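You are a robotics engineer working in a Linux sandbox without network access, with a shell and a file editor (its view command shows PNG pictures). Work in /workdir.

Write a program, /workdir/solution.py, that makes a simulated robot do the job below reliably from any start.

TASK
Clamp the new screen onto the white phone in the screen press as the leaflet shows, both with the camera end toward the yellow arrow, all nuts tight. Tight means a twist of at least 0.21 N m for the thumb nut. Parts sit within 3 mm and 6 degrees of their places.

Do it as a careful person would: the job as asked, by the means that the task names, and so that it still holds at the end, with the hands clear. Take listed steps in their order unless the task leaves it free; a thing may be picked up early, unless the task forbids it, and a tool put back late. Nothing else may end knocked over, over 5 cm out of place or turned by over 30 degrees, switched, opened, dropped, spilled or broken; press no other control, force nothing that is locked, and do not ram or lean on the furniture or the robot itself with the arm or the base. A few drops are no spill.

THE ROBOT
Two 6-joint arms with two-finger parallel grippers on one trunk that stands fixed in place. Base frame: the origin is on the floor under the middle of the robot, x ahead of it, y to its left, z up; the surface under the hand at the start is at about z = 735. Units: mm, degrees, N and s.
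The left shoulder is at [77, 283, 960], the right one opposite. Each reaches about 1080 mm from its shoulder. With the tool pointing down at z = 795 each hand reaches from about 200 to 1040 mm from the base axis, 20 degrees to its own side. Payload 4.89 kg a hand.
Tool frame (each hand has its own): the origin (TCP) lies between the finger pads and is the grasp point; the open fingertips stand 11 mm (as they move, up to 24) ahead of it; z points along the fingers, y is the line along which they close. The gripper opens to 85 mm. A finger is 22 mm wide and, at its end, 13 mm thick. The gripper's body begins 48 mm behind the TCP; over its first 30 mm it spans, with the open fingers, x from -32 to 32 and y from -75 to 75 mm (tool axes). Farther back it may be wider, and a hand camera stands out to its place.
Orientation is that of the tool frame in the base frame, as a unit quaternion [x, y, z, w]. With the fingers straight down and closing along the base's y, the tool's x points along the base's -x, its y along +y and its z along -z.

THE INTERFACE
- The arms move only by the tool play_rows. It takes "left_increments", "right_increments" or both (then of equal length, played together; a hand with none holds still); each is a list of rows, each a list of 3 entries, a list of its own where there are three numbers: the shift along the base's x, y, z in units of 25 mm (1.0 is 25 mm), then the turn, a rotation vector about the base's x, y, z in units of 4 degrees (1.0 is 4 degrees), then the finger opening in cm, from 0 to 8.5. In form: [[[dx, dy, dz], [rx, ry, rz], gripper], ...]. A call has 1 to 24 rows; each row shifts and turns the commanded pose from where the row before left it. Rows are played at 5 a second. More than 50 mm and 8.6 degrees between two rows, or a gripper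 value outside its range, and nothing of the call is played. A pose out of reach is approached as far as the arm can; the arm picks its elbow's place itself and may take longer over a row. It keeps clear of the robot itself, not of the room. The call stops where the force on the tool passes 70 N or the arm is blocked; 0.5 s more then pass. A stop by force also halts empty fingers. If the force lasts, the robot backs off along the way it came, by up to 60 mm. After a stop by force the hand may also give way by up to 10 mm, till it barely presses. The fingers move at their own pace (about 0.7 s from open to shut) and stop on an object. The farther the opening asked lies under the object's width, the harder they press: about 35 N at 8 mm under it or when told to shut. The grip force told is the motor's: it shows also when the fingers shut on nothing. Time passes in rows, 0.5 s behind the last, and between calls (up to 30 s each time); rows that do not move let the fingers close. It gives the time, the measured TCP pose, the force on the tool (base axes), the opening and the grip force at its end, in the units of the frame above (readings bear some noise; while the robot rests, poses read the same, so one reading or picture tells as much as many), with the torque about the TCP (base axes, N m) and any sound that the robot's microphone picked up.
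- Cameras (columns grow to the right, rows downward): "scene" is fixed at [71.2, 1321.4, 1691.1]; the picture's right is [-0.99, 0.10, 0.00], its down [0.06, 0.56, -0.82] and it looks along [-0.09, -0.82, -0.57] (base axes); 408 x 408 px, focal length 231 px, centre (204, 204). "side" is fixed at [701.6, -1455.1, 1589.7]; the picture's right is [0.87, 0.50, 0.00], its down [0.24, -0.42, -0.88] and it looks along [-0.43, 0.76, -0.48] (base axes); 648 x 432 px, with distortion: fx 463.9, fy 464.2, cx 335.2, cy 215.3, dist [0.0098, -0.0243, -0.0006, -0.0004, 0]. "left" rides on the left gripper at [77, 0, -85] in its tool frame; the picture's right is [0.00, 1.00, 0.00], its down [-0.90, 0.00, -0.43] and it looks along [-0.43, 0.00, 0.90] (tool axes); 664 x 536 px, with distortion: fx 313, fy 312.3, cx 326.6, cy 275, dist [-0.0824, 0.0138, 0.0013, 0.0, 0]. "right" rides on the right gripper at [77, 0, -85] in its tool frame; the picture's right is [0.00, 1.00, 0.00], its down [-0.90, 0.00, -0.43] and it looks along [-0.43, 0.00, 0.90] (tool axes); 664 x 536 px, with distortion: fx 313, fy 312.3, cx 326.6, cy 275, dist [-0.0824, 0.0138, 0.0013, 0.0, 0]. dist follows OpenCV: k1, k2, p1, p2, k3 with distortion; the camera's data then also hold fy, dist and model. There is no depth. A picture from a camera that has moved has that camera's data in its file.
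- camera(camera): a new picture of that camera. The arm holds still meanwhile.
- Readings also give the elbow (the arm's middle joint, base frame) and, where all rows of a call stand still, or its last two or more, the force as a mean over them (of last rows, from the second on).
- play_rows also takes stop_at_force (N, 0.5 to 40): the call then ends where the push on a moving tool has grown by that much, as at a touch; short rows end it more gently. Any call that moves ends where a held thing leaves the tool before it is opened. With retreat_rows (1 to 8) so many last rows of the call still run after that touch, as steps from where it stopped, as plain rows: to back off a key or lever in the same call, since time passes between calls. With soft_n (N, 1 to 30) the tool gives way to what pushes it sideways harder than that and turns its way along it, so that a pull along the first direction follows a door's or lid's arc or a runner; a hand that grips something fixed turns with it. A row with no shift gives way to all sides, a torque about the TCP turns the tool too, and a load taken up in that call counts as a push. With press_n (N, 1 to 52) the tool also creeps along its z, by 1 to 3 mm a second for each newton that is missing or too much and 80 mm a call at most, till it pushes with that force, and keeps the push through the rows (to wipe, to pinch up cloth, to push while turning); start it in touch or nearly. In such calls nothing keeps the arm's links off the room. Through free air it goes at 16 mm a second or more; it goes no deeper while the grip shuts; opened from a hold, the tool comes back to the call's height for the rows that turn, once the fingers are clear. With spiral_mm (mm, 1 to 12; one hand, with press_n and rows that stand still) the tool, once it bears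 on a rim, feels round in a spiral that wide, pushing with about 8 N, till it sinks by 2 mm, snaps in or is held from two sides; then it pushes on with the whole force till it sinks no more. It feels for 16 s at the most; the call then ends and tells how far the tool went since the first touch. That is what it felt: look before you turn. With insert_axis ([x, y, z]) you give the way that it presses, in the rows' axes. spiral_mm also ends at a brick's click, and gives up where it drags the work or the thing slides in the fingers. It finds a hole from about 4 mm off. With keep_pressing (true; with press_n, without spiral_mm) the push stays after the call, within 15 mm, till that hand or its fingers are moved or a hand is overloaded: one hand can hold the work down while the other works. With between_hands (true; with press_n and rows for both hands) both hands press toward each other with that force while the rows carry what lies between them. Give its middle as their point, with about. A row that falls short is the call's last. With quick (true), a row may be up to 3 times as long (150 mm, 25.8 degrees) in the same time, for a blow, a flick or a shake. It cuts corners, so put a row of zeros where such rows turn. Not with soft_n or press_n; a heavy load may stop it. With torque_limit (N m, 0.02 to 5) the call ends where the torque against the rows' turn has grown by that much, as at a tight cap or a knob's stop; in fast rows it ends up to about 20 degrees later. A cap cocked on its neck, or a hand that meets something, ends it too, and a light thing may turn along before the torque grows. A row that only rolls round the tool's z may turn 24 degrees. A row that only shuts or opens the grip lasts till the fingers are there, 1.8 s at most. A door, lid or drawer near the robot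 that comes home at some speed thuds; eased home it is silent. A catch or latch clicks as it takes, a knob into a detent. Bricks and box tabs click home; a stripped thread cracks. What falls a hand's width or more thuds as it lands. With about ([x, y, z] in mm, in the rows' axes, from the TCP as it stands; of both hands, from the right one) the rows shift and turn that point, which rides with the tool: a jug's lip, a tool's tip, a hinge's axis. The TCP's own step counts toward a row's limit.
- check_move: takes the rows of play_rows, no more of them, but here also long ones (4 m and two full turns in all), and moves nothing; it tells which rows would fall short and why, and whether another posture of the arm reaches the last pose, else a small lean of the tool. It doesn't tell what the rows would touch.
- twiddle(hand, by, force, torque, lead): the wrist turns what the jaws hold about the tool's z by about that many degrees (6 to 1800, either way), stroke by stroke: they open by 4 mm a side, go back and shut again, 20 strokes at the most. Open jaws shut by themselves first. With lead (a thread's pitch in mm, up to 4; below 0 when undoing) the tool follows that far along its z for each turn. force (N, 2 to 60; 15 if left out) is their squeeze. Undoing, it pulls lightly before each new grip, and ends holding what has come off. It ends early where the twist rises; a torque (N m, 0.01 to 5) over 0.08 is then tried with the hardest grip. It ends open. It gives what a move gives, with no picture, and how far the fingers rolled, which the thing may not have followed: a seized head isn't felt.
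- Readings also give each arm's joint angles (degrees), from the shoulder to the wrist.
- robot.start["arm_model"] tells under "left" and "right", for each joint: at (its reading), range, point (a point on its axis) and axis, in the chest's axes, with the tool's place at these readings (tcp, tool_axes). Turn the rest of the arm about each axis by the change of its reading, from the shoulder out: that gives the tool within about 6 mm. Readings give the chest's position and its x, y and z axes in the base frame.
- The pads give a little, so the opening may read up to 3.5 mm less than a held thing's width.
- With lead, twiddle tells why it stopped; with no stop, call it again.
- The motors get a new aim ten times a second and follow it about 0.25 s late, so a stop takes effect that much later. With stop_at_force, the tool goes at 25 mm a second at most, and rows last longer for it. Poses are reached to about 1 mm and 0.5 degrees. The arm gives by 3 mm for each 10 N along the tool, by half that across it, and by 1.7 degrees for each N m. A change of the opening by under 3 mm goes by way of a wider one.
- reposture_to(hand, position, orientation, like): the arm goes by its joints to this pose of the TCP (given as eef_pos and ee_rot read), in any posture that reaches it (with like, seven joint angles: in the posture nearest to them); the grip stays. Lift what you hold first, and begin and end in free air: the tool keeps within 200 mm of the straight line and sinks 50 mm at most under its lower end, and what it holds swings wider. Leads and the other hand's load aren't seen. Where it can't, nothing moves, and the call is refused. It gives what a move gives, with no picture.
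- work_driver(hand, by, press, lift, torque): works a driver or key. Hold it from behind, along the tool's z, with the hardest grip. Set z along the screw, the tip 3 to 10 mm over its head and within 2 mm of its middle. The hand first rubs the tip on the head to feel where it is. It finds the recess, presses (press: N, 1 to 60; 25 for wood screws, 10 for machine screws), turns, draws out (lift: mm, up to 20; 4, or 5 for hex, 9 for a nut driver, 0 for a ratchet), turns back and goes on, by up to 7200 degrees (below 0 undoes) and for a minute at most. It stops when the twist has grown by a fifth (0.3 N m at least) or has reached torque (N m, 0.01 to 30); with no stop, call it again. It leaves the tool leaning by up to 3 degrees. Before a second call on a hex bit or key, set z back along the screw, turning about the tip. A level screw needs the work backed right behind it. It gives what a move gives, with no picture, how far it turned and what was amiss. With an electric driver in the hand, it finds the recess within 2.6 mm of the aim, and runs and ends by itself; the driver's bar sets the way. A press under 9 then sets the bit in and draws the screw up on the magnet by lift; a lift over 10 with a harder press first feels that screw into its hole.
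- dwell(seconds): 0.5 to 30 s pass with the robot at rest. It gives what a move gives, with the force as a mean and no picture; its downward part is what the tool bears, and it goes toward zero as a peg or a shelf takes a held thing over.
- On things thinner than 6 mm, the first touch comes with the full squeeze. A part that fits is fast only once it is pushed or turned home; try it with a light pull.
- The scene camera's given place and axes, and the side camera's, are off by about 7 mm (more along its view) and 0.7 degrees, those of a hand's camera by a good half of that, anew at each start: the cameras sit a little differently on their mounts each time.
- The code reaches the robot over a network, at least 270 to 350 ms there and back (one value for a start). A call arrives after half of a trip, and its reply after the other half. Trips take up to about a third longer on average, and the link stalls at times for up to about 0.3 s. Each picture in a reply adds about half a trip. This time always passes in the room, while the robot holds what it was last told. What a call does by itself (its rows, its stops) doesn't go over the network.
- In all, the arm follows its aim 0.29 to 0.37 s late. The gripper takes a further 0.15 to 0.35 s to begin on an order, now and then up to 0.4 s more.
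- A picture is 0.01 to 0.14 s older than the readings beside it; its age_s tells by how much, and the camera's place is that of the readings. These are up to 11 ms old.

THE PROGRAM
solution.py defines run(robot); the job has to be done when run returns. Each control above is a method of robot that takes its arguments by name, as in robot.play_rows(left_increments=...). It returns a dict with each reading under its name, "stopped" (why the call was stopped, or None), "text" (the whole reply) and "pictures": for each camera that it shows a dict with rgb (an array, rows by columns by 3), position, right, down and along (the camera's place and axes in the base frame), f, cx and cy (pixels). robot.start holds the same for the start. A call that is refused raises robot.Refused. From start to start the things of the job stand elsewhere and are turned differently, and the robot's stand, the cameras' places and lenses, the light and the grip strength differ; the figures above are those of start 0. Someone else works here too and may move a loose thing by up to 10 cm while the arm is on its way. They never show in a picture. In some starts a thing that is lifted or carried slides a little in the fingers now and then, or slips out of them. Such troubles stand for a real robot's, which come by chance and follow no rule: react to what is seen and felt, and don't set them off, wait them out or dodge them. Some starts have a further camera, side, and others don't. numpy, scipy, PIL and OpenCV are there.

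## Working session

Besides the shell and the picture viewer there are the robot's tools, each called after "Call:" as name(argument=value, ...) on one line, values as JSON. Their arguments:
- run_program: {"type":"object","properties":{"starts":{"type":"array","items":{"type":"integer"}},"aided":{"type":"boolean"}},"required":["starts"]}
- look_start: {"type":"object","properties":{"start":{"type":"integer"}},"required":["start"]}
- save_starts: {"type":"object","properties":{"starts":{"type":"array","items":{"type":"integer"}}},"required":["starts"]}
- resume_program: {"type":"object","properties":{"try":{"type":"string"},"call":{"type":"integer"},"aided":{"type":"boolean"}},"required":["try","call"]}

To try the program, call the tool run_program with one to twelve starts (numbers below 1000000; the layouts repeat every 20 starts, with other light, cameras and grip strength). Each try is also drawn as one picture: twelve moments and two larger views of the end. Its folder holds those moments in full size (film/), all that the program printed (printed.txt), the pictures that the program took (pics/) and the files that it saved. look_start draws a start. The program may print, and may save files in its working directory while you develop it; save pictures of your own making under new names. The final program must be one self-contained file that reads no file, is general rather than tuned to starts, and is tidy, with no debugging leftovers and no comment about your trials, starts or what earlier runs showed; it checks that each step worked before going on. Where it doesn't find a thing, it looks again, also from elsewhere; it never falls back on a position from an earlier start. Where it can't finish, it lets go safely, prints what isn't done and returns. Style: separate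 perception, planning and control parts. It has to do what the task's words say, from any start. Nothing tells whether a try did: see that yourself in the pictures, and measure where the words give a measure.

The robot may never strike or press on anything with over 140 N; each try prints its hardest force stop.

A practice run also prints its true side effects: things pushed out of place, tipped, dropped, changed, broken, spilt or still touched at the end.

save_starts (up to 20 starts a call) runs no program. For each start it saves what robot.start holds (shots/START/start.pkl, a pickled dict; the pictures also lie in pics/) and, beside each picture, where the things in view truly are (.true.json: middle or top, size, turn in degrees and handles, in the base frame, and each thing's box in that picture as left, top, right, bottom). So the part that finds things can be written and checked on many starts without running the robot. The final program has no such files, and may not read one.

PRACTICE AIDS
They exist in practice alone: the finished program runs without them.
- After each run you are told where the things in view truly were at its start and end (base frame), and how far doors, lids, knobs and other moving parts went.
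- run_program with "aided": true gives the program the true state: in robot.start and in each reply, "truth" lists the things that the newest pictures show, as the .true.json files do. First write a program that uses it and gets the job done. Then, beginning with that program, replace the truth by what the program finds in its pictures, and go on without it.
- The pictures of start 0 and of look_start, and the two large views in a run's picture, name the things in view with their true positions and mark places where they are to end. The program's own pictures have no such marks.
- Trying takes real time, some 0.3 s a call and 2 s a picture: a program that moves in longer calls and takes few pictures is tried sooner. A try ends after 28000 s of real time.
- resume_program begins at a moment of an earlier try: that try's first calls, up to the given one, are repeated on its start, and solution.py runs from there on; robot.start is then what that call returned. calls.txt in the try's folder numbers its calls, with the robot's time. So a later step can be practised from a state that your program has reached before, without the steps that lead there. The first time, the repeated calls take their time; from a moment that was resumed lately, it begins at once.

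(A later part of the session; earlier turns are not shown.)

View /workdir/dev/o.png

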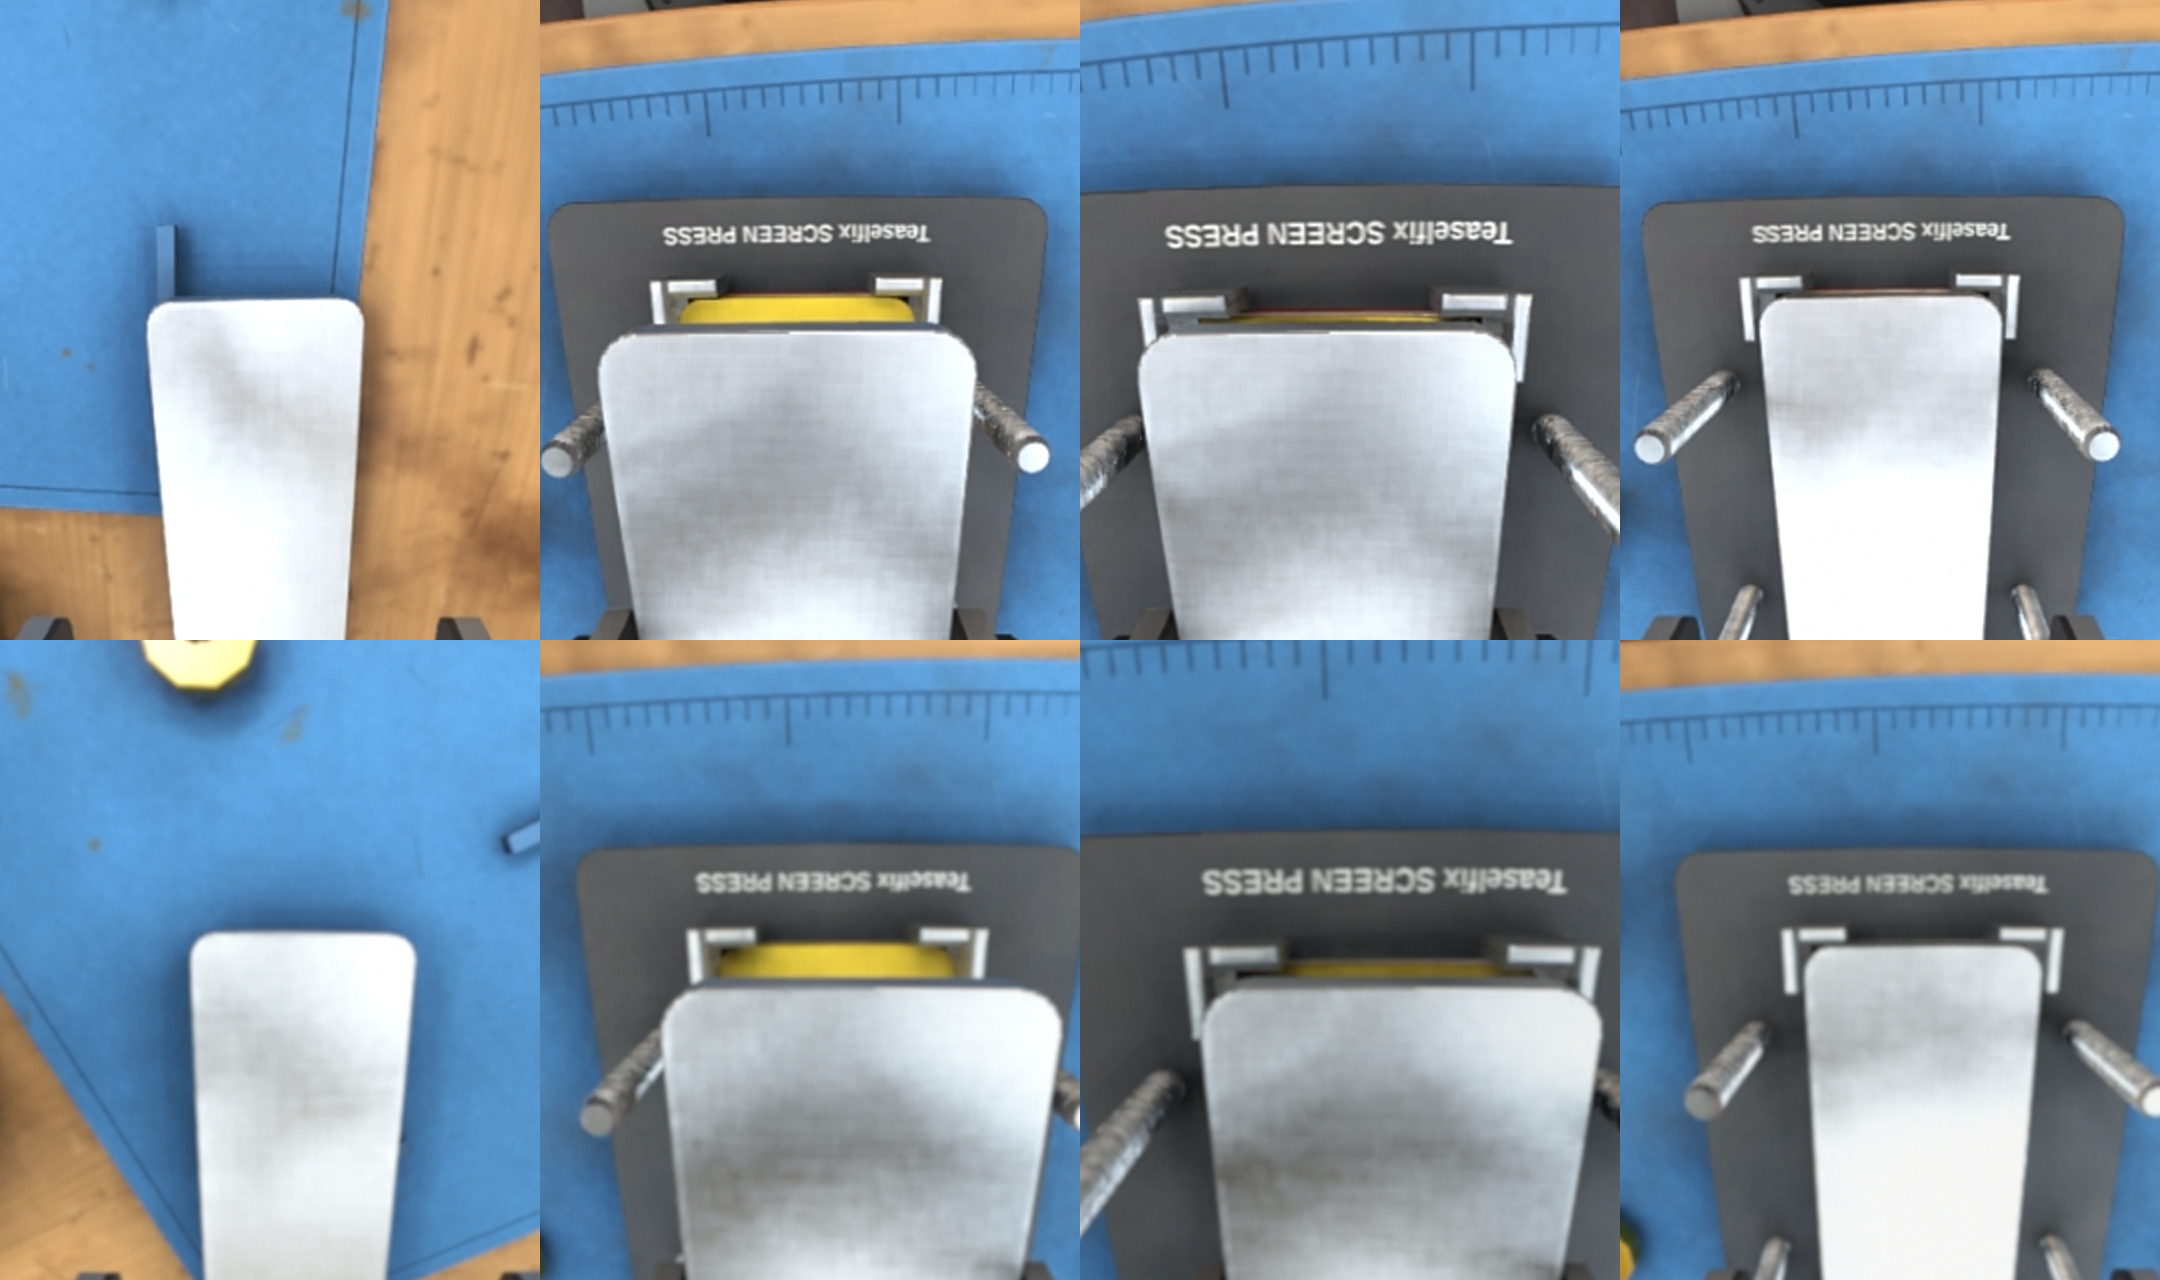

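```bash
cd /workdir/dev && wc -l src/*.py *.py && cat src/10_geometry.py src/20_things.py
```

```text
   95 src/10_geometry.py
  182 src/20_things.py
  160 src/30_view.py
  185 src/40_find.py
  119 src/45_bench.py
  150 src/60_control.py
   31 base.py
   20 collect.py
   28 collect2.py
   55 core0.py
   16 dbg.py
   35 devlib.py
   91 draft.py
   21 exp_track.py
   20 geo0.py
   26 layouts.py
   26 m2.py
   37 m3.py
   24 m_press.py
   23 sheet.py
    7 t1.py
   17 t10.py
    8 t11.py
    7 t12.py
   16 t2.py
   19 t3.py
   11 t4.py
    8 t5.py
   23 t6.py
   11 t7.py
   15 t8.py
   12 t9.py
 1498 total
import itertools

import cv2
import numpy as np
from scipy.spatial.transform import Rotation

# =============================================================================
# Geometry (millimetres and degrees throughout)
# =============================================================================

UP = np.array([0.0, 0.0, 1.0])
POINTING_DOWN = np.diag([-1.0, 1.0, -1.0])
HALF_TURN = (0, 0, 0, 0, 0, 180)


def turn(rotation_vector):
    return Rotation.from_rotvec(rotation_vector, degrees=True).as_matrix()


def turn_vector(matrix):
    return Rotation.from_matrix(matrix).as_rotvec(degrees=True)


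def wrap(angle, period=360.0):
    return (angle + period / 2) % period - period / 2


def downward(yaw, pitch=0.0):
    """Tool axes with the fingers down and the camera looking toward the heading `yaw`."""
    return turn([0, 0, yaw]) @ turn([0, pitch, 0]) @ POINTING_DOWN


class Pose:
    """A rigid placement: axes R and origin p."""

    def __init__(self, R=None, p=(0, 0, 0)):
        self.R = np.eye(3) if R is None else np.array(R, float)
        self.p = np.array(p, float)

    @classmethod
    def level(cls, x, y, z, yaw=0.0):
        return cls(turn([0, 0, yaw]), (x, y, z))

    def __matmul__(self, other):
        return Pose(self.R @ other.R, self.apply(other.p))

    def apply(self, points):
        return np.asarray(points, float) @ self.R.T + self.p

    def inverse(self):
        return Pose(self.R.T, -self.R.T @ self.p)

    def shifted(self, shift):
        return Pose(self.R, self.p + shift)

    def at_height(self, z):
        return Pose(self.R, (self.p[0], self.p[1], z))

    def raised(self, height):
        return self.shifted(height * UP)

    def nudged(self, step):
        """Shifted along and turned about its own axes."""
        return self @ Pose(turn(step[3:]), step[:3])

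    def gap_to(self, other):
        """Distance and angle to another pose."""
        return np.linalg.norm(other.p - self.p), np.linalg.norm(turn_vector(self.R.T @ other.R))

    @property
    def yaw(self):
        return np.degrees(np.arctan2(self.R[1, 0], self.R[0, 0]))

    @property
    def tilt(self):
        return np.degrees(np.arccos(min(1.0, abs(self.R[2, 2]))))


def rounded_box(length, width, radius, centre=(0.0, 0.0)):
    """Anticlockwise outline of a rectangle with round corners."""
    corners = []
    for k, (sx, sy) in enumerate([(1, 1), (-1, 1), (-1, -1), (1, -1)]):
        angles = np.radians(90 * k + np.linspace(0, 90, 5 if radius else 1))
        middle = [sx * (length / 2 - radius), sy * (width / 2 - radius)]
        corners.append(middle + radius * np.c_[np.cos(angles), np.sin(angles)])
    return np.vstack(corners) + centre


def circle(radius, centre=(0.0, 0.0), sides=24):
    angles = (np.arange(sides) + 0.5) * 2 * np.pi / sides
    return radius / np.cos(np.pi / sides) * np.c_[np.cos(angles), np.sin(angles)] + centre


def lifted(outline, z):
    return np.c_[outline, np.full(len(outline), float(z))]


# =============================================================================
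# What the things and the gripper look like
#
# A thing's frame has its origin in the middle of its top face, z up and x along
# its length: toward the camera end of phone and screen, toward the press's arrow.
# =============================================================================

ALWAYS, WALL_HIDDEN, WALL_SEEN = 0, -1, 1
BRIGHTER, EITHER, DARKER = 1, 0, -1


def edge_points(outline, z=0.0, inside=EITHER, when=ALWAYS, spacing=3.0, closed=True):
    """Rows of (point, outward normal, brightness inside, when it shows) along an outline."""
    outline = np.asarray(outline, float)
    ends = np.roll(outline, -1, axis=0) if closed else outline[1:]
    rows = []
    for a, b in zip(outline, ends):
        length = np.linalg.norm(b - a)
        along = (b - a) / length
        count = max(1, int(length / spacing))
        for share in (np.arange(count) + 0.5) / count:
            rows.append([*(a + share * (b - a)), z, along[1], -along[0], 0.0, inside, when])
    return np.array(rows)


def patch(x0, x1, y0, y1):
    return rounded_box(x1 - x0, y1 - y0, 0, ((x0 + x1) / 2, (y0 + y1) / 2))


def within(outline, points):
    """How deep each point lies inside a convex anticlockwise outline; below 0 is outside."""
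    sides = np.roll(outline, -1, axis=0) - outline
    inward = sides[:, ::-1] * [-1, 1] / np.linalg.norm(sides, axis=1, keepdims=True)
    return ((points[..., None, :2] - outline) * inward).sum(-1).min(-1)


def colour_patches(paint):
    """Sample points for each painted area, and last a ring where the rim's colour has to end."""
    outline, rim = paint[0]
    half = outline.max(0) + 8
    step = np.sqrt(half.prod()) / 24
    points = np.array(list(itertools.product(*[np.arange(-h, h, step) for h in half])))
    depths = [within(area, points) for area, _ in paint]
    areas = [(np.all([depths[k] > 1.5] + [depth < -1.5 for depth in depths[k + 1:]], axis=0), colour, True)
             for k, (_, colour) in enumerate(paint) if colour]
    areas.append(((depths[0] < -3.5) & (depths[0] > -7), rim, False))
    shuffle = np.random.default_rng(0).permutation
    return [(shuffle(points[area])[:60], colour, wanted) for area, colour, wanted in areas]


class Shape:
    """An upright prism under its top face."""

    def __init__(self, outline, height):
        self.outline, self.height = outline, height
        self.length, self.width = np.ptp(outline, axis=0)

    def body(self, pose, margin=0.0):
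        """Corner points of its volume, those of the top face first."""
        outline = self.outline * (1 + 2 * margin / np.array([self.length, self.width]))
        return pose.apply(np.vstack([lifted(outline, 0), lifted(outline, -self.height)]))


class Kind(Shape):
    """Shape and looks of one kind of thing; `paint` lists (outline, colour) from the bottom up."""

    def __init__(self, name, height, paint, edges, symmetry, count=1):
        super().__init__(paint[0][0], height)
        self.name, self.count = name, count
        self.patches = colour_patches(paint)
        self.edges = np.vstack(edges)
        self.symmetry = symmetry        # the turn after which it looks the same
        self.is_round = symmetry < 90


STUD, STUDS = Shape(circle(4, sides=8), 61.0), [(36, 46), (-36, -46), (36, -46), (-36, 46)]
GUIDE, GUIDES = Shape(rounded_box(14, 15, 0), 23.0), [(x, y) for x in (59.6, -59.6) for y in (26.1, -26.1)]
RIB, RIBS = Shape(rounded_box(4, 34, 0), 7.0), [(x, y) for x in (69.5, 136.5) for y in (-180, -90, 0, 90, 180)]
THREAD_PITCH = 1.25
SCREEN_MARKS = np.array([(52, 14.3), (52, 14.3), (52, -4), (52, 0), (52, 4)])

_slab = rounded_box(124, 58, 8)
_board, _battery = patch(38.7, 55.2, -23, 23), patch(-38, 29.4, -5, 20.3)
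_glass = patch(-44.7, 44.7, -24.8, 24.8)
_bar = rounded_box(113.4, 19.8, 4)
_bar_holes = [circle(4.5, (x, 0), 16) for x in (46, -46)]
_nut, _ring, _bore = circle(13.15, sides=10) @ turn([0, 0, 18])[:2, :2].T, circle(9.5), circle(4.5, sides=20)
_base, _mat = rounded_box(169.4, 129.4, 8), rounded_box(374, 494, 0)
_arrow = np.array([[68.85, -11.35], [83.3, 0], [68.85, 11.35]])
_guides = [np.array([[66.6, 19], [66.6, 33.6], [52.5, 33.6]])[::sx * sy] * (sx, sy)
           for sx in (1, -1) for sy in (1, -1)]

BED = Kind("red bed", 5, [(_slab, "red")], [edge_points(_slab)], 180)
PHONE = Kind("phone", 6, [(_slab, "pale"), (_board, "green"), (_battery, "grey")],
             [edge_points(_slab, 0, BRIGHTER), edge_points(_battery, 0, DARKER),
              edge_points(_board, 0, DARKER)], 360)
SCREEN = Kind("screen", 2, [(_slab, "pale"), (_glass, "glass")],
              [edge_points(_slab), edge_points(_glass, 0, DARKER)], 360)
PAD = Kind("yellow pad", 5, [(_slab, "yellow")], [edge_points(_slab)], 180)
PLATE = Kind("pressure plate", 10, [(_slab, "pale"), (_glass, "pale"), (_battery, "pale")],
             [edge_points(_slab), edge_points(_slab, -10, EITHER, WALL_SEEN, 6)], 180)
BAR = Kind("cross bar", 8, [(_bar, "orange")] + [(hole, None) for hole in _bar_holes],
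           [edge_points(_bar)] + [edge_points(hole) for hole in _bar_holes], 180, 2)
BUFFER = Kind("buffer", 12, [(_ring, "dark"), (circle(3.5), None)],
              [edge_points(_ring, 0, EITHER, WALL_HIDDEN), edge_points(_ring, 0, BRIGHTER, WALL_SEEN),
               edge_points(_ring, -12, EITHER, WALL_SEEN), edge_points(_bore, 0, DARKER)], 15, 4)
NUT = Kind("thumb nut", 14, [(_nut, "yellow"), (_bore, None)],
           [edge_points(_nut, spacing=2), edge_points(_bore, 0, DARKER)], 36, 4)
PRESS = Kind("press", 14, [(_base, "grey"), (rounded_box(136, 72, 8), None), (_arrow, "yellow")],
             [edge_points(_base, 0, EITHER, WALL_HIDDEN, 4), edge_points(_arrow, 0, BRIGHTER)]
             + [edge_points(guide, GUIDE.height, BRIGHTER, closed=False) for guide in _guides]
             + [edge_points(circle(3.07, stud, 14), STUD.height, BRIGHTER, WALL_HIDDEN) for stud in STUDS], 360)
MAT = Kind("mat", 2, [(_mat, None)],
           [edge_points(_mat, spacing=12)]
           + [edge_points(RIB.outline + rib, RIB.height, BRIGHTER) for rib in RIBS], 360)
LAYERS = [BED, PHONE, SCREEN, PAD, PLATE]
PARTS = LAYERS + [BAR, BUFFER, NUT]


class Thing:
    """One thing of a kind at a pose; `quality` tells how well the pictures bear that out."""

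    def __init__(self, kind, pose, quality=1.0):
        self.kind, self.pose, self.quality = kind, pose, quality

    def body(self, margin=0.0):
        return self.kind.body(self.pose, margin)

    def footprint(self, margin=0.0):
        return self.body(margin)[:len(self.kind.outline), :2]

    def top_at(self, points):
        """The height of its top face's plane over the given places."""
        normal = self.pose.R[:, 2]
        return self.pose.p[2] - (points[..., :2] - self.pose.p[:2]) @ normal[:2] / normal[2]

    def overlap(self, other, margin=0.0):
        """Area and middle of the part of the table that both of them stand over."""
        area, corners = cv2.intersectConvexConvex(self.footprint(margin).astype(np.float32),
                                                  other.footprint().astype(np.float32))
        return area, corners.reshape(-1, 2).mean(0) if area > 0 else None


FULL_OPENING = 85.0


def tip_reach(opening):
    """How far the fingertips stand ahead of the TCP; they swing on an arc."""
    return 24.5 - 0.96 * (57 - np.sqrt(57 ** 2 - (opening / 2 - 5.1) ** 2))


def hand_sections(opening):
    """The hand as convex blocks in the tool frame, each a list of (half x, y from, y to, z)."""
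    y, tip = opening / 2, tip_reach(opening)
    finger = [[(11, y, y + 7, tip), (11, y, y + 7, tip - 39)],
              [(8, y + 6, y + 13, tip - 3), (13, y + 5, y + 18, tip - 39)],
              [(13, y + 2, y + 18, tip - 39), (10, y + 2, y + 38, tip - 53), (20, 4, 30, -60)],
              [(13, y + 22, max(y + 41, 70), tip - 54), (15, 35, 78, -75)]]
    blocks = [[(x, side * a, side * b, z) for x, a, b, z in block] for block in finger for side in (1, -1)]
    return blocks + [[(13, -38, 38, -48), (32, -40, 40, -62), (38, -45, 45, -80)]]


def hand_blocks(opening):
    """Corner points of each block of the hand."""
    return [np.array([(sx * x, y, z) for x, a, b, z in block for sx in (1, -1) for y in (a, b)], float)
            for block in hand_sections(opening)]


def hand_points(opening):
    """Points that fill the hand and its camera, to test them against the surroundings."""
    def span(a, b, step):
        return np.linspace(a, b, int(abs(b - a) / step) + 2)

    points = list(itertools.product(span(55, 105, 12), span(-25, 25, 12), [-75]))
    for block in hand_sections(opening):
        for lower, upper in zip(np.array(block), np.array(block[1:])):
            for share in np.linspace(0, 1, 4):
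                x, a, b, z = lower + share * (upper - lower)
                points += itertools.product(span(-x, x, 7), span(a, b, 7), [z])
    return np.array(points)
```

```bash
cd /workdir/dev && cat src/30_view.py src/40_find.py
```

```text
# =============================================================================
# Perception: cameras and model fitting
# =============================================================================

class Mount:
    """How a hand camera really sits: a lever from the TCP and a twist, in its reported axes."""

    SPREAD = np.array([4.0, 4.0, 7.0, 0.4, 0.4, 0.4])

    def __init__(self, picture, tool):
        axes = reported_axes(picture)
        self.nominal = np.r_[axes.T @ (np.array(picture["position"]) - tool.p), 0, 0, 0]
        self.values = self.nominal.copy()
        self.calibrated = False


def reported_axes(picture):
    u, _, vt = np.linalg.svd(np.array([picture["right"], picture["down"], picture["along"]]).T)
    return u @ vt


class View:
    """One picture with the geometry that belongs to it; a fixed camera has no tool."""

    def __init__(self, picture, tool=None, opening=None, mount=None):
        self.image = np.asarray(picture["rgb"])[..., :3].astype(np.float32)
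        self.focal = np.array([picture["f"], picture.get("fy", picture["f"])])
        self.centre = np.array([picture["cx"], picture["cy"]])
        self.distortion = np.array(picture.get("dist", np.zeros(5)), float)
        self.axes, self.tool = reported_axes(picture), tool or Pose()
        self.mount = mount or Mount(picture, self.tool)
        self.colours = {}
        self.free = np.zeros(self.image.shape[:2], np.uint8)
        self.free[3:-3, 3:-3] = 1
        if tool:
            self.free = self.without([tool.apply(block) for block in hand_blocks(opening)], 5)

    def camera(self, values=None):
        values = self.mount.values if values is None else values
        return Pose(self.axes @ turn(values[3:]), self.tool.p + self.axes @ values[:3])

    def project(self, points, camera=None):
        """Pixels of base-frame points; points out of sight land far outside the picture."""
        local = (camera or self.camera()).inverse().apply(points)
        depth = np.maximum(local[..., 2], 1.0)
        x, y = local[..., 0] / depth, local[..., 1] / depth
        k1, k2, p1, p2, k3 = self.distortion
        r2 = np.minimum(x * x + y * y, 3.0)
        gain = 1 + r2 * (k1 + r2 * (k2 + r2 * k3))
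        u = x * gain + 2 * p1 * x * y + p2 * (r2 + 2 * x * x)
        v = y * gain + 2 * p2 * x * y + p1 * (r2 + 2 * y * y)
        return np.clip(np.stack([u, v], -1) * self.focal + self.centre, -4000, 4000)

    def without(self, bodies, margin=2):
        """The mask of usable pixels, less those that the given convex bodies cover."""
        if not len(bodies):
            return self.free
        covered = np.zeros_like(self.free)
        for body in bodies:
            between = (body[:, None] + body[None]).reshape(-1, 3) / 2
            cv2.fillConvexPoly(covered, cv2.convexHull(self.project(between).round().astype(np.int32)), 1)
        return self.free & (1 - cv2.dilate(covered, np.ones((2 * margin + 1,) * 2, np.uint8)))

    def sample(self, pixels, method=cv2.INTER_LINEAR):
        pixels = pixels.astype(np.float32)
        return cv2.remap(self.image, pixels[..., 0], pixels[..., 1], method)

    def shows(self, pixels, mask=None):
        mask = self.free if mask is None else mask
        return self.lookup(pixels, mask) > 0

    @staticmethod
    def lookup(pixels, layer):
        """A layer's values at the pixels; beyond the picture those of its border."""
        columns = np.clip(np.rint(pixels[..., 0]).astype(int), 0, layer.shape[1] - 1)
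        return layer[np.clip(np.rint(pixels[..., 1]).astype(int), 0, layer.shape[0] - 1), columns]

    def nearest_edges(self, pixels, normals, inside, reach):
        """Offset along each normal to the best colour edge, and that edge's strength."""
        steps = np.arange(-reach - 1, reach + 1.01, 0.5)
        line = pixels[:, None] + steps[None, :, None] * normals[:, None]
        across = 0.7 * (normals[:, ::-1] * [1, -1])[:, None]
        profile = sum(self.sample(line + k * across, method=cv2.INTER_CUBIC) for k in (-1, 0, 1)) / 3
        change = profile[:, 2:] - profile[:, :-2]
        strength = np.linalg.norm(change, axis=2) * (change.sum(2) * inside[:, None] <= 0)
        before, here, after = strength[:, :-2], strength[:, 1:-1], strength[:, 2:]
        steps = steps[2:-2]
        merit = np.where((here >= before) & (here > after), here * np.exp(-(steps / reach) ** 2), 0)
        best = (np.arange(len(pixels)), merit.argmax(1))
        bend = np.minimum(before[best] - 2 * here[best] + after[best], -1e-6)
        offset = steps[best[1]] + np.clip(0.25 * (before[best] - after[best]) / bend, -0.25, 0.25)
        return offset, np.where(merit[best] > 0, here[best], 0)


class Match:
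    """The edge points of a thing paired with the edges that one view shows."""

    MIN_STRENGTH = 9.0

    def __init__(self, kind, pose, view, mask, reach):
        camera = view.camera()
        points, outward = pose.apply(kind.edges[:, :3]), kind.edges[:, 3:6] @ pose.R.T
        pixels = view.project(points, camera)
        along = view.project(points + 0.1 * np.cross(pose.R[:, 2], outward), camera) - pixels
        normals = along[:, ::-1] * [-1, 1] / (np.linalg.norm(along, axis=1, keepdims=True) + 1e-9)
        facing = ((camera.p - points) * outward).sum(1)
        expected = view.shows(pixels, mask) & (facing * kind.edges[:, 7] >= 0)
        offset, strength = view.nearest_edges(pixels, normals, kind.edges[:, 6], reach)
        found = expected & (strength > self.MIN_STRENGTH)
        self.view, self.expected = view, int(expected.sum())
        self.points, self.normals = kind.edges[found, :3], normals[found]
        self.targets = (pixels + offset[:, None] * normals)[found]

    def errors(self, pose, mount_values=None):
        pixels = self.view.project(pose.apply(self.points), self.view.camera(mount_values))
        return ((pixels - self.targets) * self.normals).sum(1)


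class Fit:
    """A fitted pose with the share of expected edge points that agree with it."""

    def __init__(self, pose, agreeing, expected):
        self.pose, self.agreeing = pose, agreeing
        self.support = agreeing / max(expected, 1)


WIDE, NARROW = (7, 5, 3, 2, 1.5, 1.5), (3, 2, 1.5, 1.5)
LOOSE = (20, 20, 8, 10, 10, 20)
LEVEL = (20, 20, 0.01, 0.01, 0.01, 20)
UPRIGHT = (20, 20, 10, 0.01, 0.01, 20)
NEARLY_LEVEL = (20, 20, 0.2, 1, 1, 20)


def fit_pose(kind, guess, views, spread=LOOSE, reaches=WIDE, hidden_by=(), mount=None):
    """Refine a pose on the edges in the views; `spread` is how far each of its six
    coordinates may be off. With `mount`, that camera is calibrated along with it."""
    masks = [view.without(hidden_by) for view in views]
    weight = 1 / np.r_[spread, Mount.SPREAD if mount else []]
    state = np.r_[np.zeros(6), mount.values - mount.nominal if mount else []]

    def errors(matches, x):
        pose = guess.nudged(x[:6])
        return np.concatenate([m.errors(pose, mount.nominal + x[6:] if mount else None) for m in matches])

    for reach in reaches:
        matches = [Match(kind, guess.nudged(state[:6]), view, mask, reach) for view, mask in zip(views, masks)]
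        error = errors(matches, state)
        slope = np.array([errors(matches, state + 0.01 * unit) - error for unit in np.eye(len(state))]).T / 0.01
        step = np.zeros(len(state))
        for scale in (1.0, 0.6, 0.4, 0.3, 0.25):
            trust = 1 / (1 + ((error + slope @ step) / (scale * reach)) ** 2)
            step = -np.linalg.solve((slope.T * trust) @ slope + np.diag(weight ** 2),
                                    (slope.T * trust) @ error + weight ** 2 * state)
        state = state + step
        if mount:
            mount.values = mount.nominal + state[6:]
    agreeing = int((np.abs(errors(matches, state)) < 0.9).sum())
    return Fit(guess.nudged(state[:6]), agreeing, sum(m.expected for m in matches))


# =============================================================================
# Perception: finding the mat and the things on it
# =============================================================================

class Grid:
    """A level grid of points, to lay pictures out as seen from above."""

    def __init__(self, frame, size, step):
        self.frame, self.step = frame, step
        self.half = np.ceil(np.array(size) / 2 / step).astype(int)
        xs, ys = np.meshgrid(*[np.arange(-n, n + 1) * step for n in self.half])
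        self.points = frame.apply(np.stack([xs, ys, np.zeros_like(xs)], -1))
        self.shape = xs.shape

    def cells(self, points):
        """Column and row of base-frame points."""
        return (points[..., :2] - self.frame.p[:2]) @ self.frame.R[:2, :2] / self.step + self.half

    def cover(self, outline):
        mask = np.zeros(self.shape, np.uint8)
        cv2.fillConvexPoly(mask, cv2.convexHull((self.cells(outline) * 16).round().astype(np.int32)), 1, shift=4)
        return mask > 0

    def disc(self, radius):
        return cv2.getStructuringElement(cv2.MORPH_ELLIPSE, (2 * int(round(radius / self.step)) + 1,) * 2)


MAT_COLOUR = np.array([84.0, 140.0, 194.0])
COLOURS = {  # ranges of hue, saturation and value, once the light is evened out on the mat
    "blue": (195, 232, 0.3, 1, 0.12, 9), "red": (-14, 12, 0.35, 1, 0.45, 9),
    "orange": (10, 32, 0.5, 1, 0.5, 9), "yellow": (37, 85, 0.2, 1, 0.5, 9),
    "green": (90, 170, 0.15, 1, 0.3, 9), "pale": (-60, 300, 0, 0.27, 0.6, 9),
    "grey": (-60, 300, 0, 0.3, 0.2, 0.62), "dark": (-60, 300, 0, 0.45, 0, 0.38),
    "glass": (-60, 300, 0, 0.4, 0, 0.8)}


def hue_saturation_value(image):
    smooth = cv2.GaussianBlur(image.astype(np.float32), (0, 0), 0.6)
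    hue, saturation, value = cv2.split(cv2.cvtColor(smooth / 255, cv2.COLOR_RGB2HSV))
    return (hue + 60) % 360 - 60, saturation, value


def mat_pixels(view):
    hue, saturation, value = hue_saturation_value(view.image)
    return (abs(hue - 213) < 15) & (saturation > 0.47) & (value > 0.15) & (view.free > 0)


def colour_mask(view, colour):
    """The pixels of a view that have the named colour."""
    if not view.colours:
        mat = mat_pixels(view)
        gain = MAT_COLOUR / np.median(view.image[mat], axis=0) if mat.sum() > 2000 else 1.0
        channels = hue_saturation_value(view.image * gain)
        for name, limits in COLOURS.items():
            view.colours[name] = np.all([(channel >= low) & (channel <= high) for channel, low, high
                                         in zip(channels, limits[::2], limits[1::2])], axis=0)
    return view.colours[colour]


def find_mat(views, level):
    """The rough pose of the blue mat, or None."""
    grid = Grid(Pose(p=(600, 0, level)), (1200, 2000), 4.0)
    blue = np.any([view.lookup(view.project(grid.points), mat_pixels(view)) for view in views], axis=0)
    blue = cv2.morphologyEx(blue.astype(np.uint8), cv2.MORPH_OPEN, grid.disc(4))
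    blue = cv2.morphologyEx(blue, cv2.MORPH_CLOSE, grid.disc(30))
    _, labels, stats, _ = cv2.connectedComponentsWithStats(blue)
    areas = stats[1:, cv2.CC_STAT_AREA] * grid.step ** 2
    if not len(areas) or areas.max() < 150 ** 2:
        return None
    centre, size, yaw = cv2.minAreaRect(grid.points[labels == areas.argmax() + 1][:, :2].astype(np.float32))
    return Pose.level(*centre, level, wrap(yaw + 90 * (size[0] > size[1]), 180))


def fit_mat(guess, views, hidden_by):
    """The mat's exact pose, turned so that the model's ribs lie on the real ones."""
    fits = [fit_pose(MAT, pose, views, LEVEL, (5, 4) + NARROW, hidden_by)
            for pose in (guess, guess.nudged(HALF_TURN))]
    return max(fits, key=lambda fit: fit.support).pose


class TopView:
    """What several views show on one level plane, as the share of each colour in each cell."""

    def __init__(self, views, frame, size):
        self.views, self.grid, self.maps = views, Grid(frame, size, 2.0), {}
        self.pixels = [view.project(self.grid.points) for view in views]
        self.weights = []
        for view, pixels in zip(views, self.pixels):
            ray = view.camera().p - self.grid.points
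            steep = ray[..., 2] / np.linalg.norm(ray, axis=-1)
            self.weights.append(view.shows(pixels) * steep ** 6)
        self.total = np.sum(self.weights, axis=0)

    def share(self, colour):
        if colour not in self.maps:
            votes = sum(weight * view.lookup(pixels, colour_mask(view, colour))
                        for view, pixels, weight in zip(self.views, self.pixels, self.weights))
            share = np.where(self.total > 0, votes / (self.total + 1e-9), 0.3).astype(np.float32)
            self.maps[colour] = cv2.GaussianBlur(share, (0, 0), 0.7)
        return self.maps[colour]

    def proposals(self, kind):
        """Poses at which the colours look like this kind of thing, best first."""
        grid, stride, border = self.grid, 1 if kind.width < 40 else 2, int(kind.length / 2)
        painted = np.max([self.share(colour) for _, colour, wanted in kind.patches if wanted], axis=0)
        reach = max(1, int(kind.width / grid.step / 1.5)) | 1
        seeds = np.argwhere(cv2.blur(painted, (reach, reach))[::stride, ::stride] > 0.45)[:, ::-1] * stride
        strides = np.array([1, grid.shape[1] + 2 * border])
        places = (seeds + border) @ strides
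        yaws = [0] if kind.is_round else np.arange(0, kind.symmetry, 5)
        scores = np.ones((len(yaws), len(seeds)), np.float32)
        for points, colour, wanted in kind.patches[::-1]:
            layer = np.pad(self.share(colour), border, constant_values=0.3).ravel()
            for row, yaw in zip(scores, yaws):
                alive = row > 0.45
                offsets = np.rint(points[:32] @ turn([0, 0, yaw])[:2, :2].T / grid.step).astype(int) @ strides
                share = layer[offsets[:, None] + places[alive]].mean(0).clip(0, 1)
                row[alive] *= (share if wanted else 1 - share) ** (1.5 / len(kind.patches))
        poses = []
        while scores.size and scores.max() > 0.45 and len(poses) < kind.count + 3:
            best, seed = np.unravel_index(scores.argmax(), scores.shape)
            place = grid.points[seeds[seed, 1], seeds[seed, 0]]
            poses.append(Pose.level(*place, grid.frame.yaw + yaws[best]))
            apart = (seeds - seeds[seed]) * grid.step @ turn([0, 0, yaws[best]])[:2, :2]
            scores[:, (abs(apart) < (0.7 * kind.length, 0.7 * kind.width)).all(1)] = 0
        return poses


def colour_score(kind, pose, views, hidden_by=()):
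    """The share of sample points with the right colour, in the patch where it is lowest."""
    masks, shares = [view.without(hidden_by) for view in views], []
    for points, colour, wanted in kind.patches:
        right = []
        for view, mask in zip(views, masks):
            pixels = view.project(pose.apply(lifted(points, 0)))
            right.extend(view.lookup(pixels[view.shows(pixels, mask)], colour_mask(view, colour)) == wanted)
        if len(right) > 0.2 * len(points):
            shares.append(np.mean(right) if wanted else min(1.0, np.mean(right) + 0.3))
    return min(shares, default=0.0)


def share_in_sight(thing, view):
    return view.shows(view.project(thing.pose.apply(thing.kind.edges[:, :3]))).mean()


def screen_faces_forward(pose, views):
    """Whether the screen's lens and slot are at the pose's +x end rather than at the other."""
    def darkness(end):
        contrast = []
        for view in views:
            marks, frame = (view.project(end.apply(lifted(SCREEN_MARKS + (dx, 0), 0))) for dx in (0, 5.5))
            if view.shows(marks).all() and view.shows(frame).all():
                dark, light = (view.sample(pixels[None])[0].mean() for pixels in (marks, frame))
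                contrast.append(1 - dark / max(light, 1))
        return np.mean(contrast) if contrast else 0.15

    return darkness(pose) >= darkness(pose.nudged(HALF_TURN))


def confirm(kind, guess, views, spread, reaches=WIDE, hidden_by=()):
    """The thing fitted from a guess, with a quality from its edges and its colours."""
    views = [view for view in views if share_in_sight(Thing(kind, guess), view) > 0.25]
    if not views:
        return Thing(kind, guess, 0.0)
    fit = fit_pose(kind, guess, views, spread, reaches, hidden_by)
    pose = fit.pose
    if kind is SCREEN and not screen_faces_forward(pose, views):
        pose = pose.nudged(HALF_TURN)
    return Thing(kind, pose, fit.support * min(1.0, colour_score(kind, pose, views, hidden_by) / 0.7))


def confirm_loose(kind, guess, views):
    """As `confirm`, for a part that may lie aslant on something."""
    stereo = sum(share_in_sight(Thing(kind, guess), view) > 0.5 for view in views) > 1
    spread = LOOSE if stereo or kind in LAYERS else NEARLY_LEVEL
    best = confirm(kind, guess, views, spread)
    if kind in LAYERS and 0.15 < best.quality < 0.88:
        level = Pose.level(*best.pose.p, best.pose.yaw)
        for roll, pitch in (12, 0), (-12, 0), (0, 9), (0, -9):
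            other = confirm(kind, level.nudged([0, 0, 2, roll, pitch, 0]), views, spread)
            if other.quality > best.quality + 0.03:
                best = other
    return best
```

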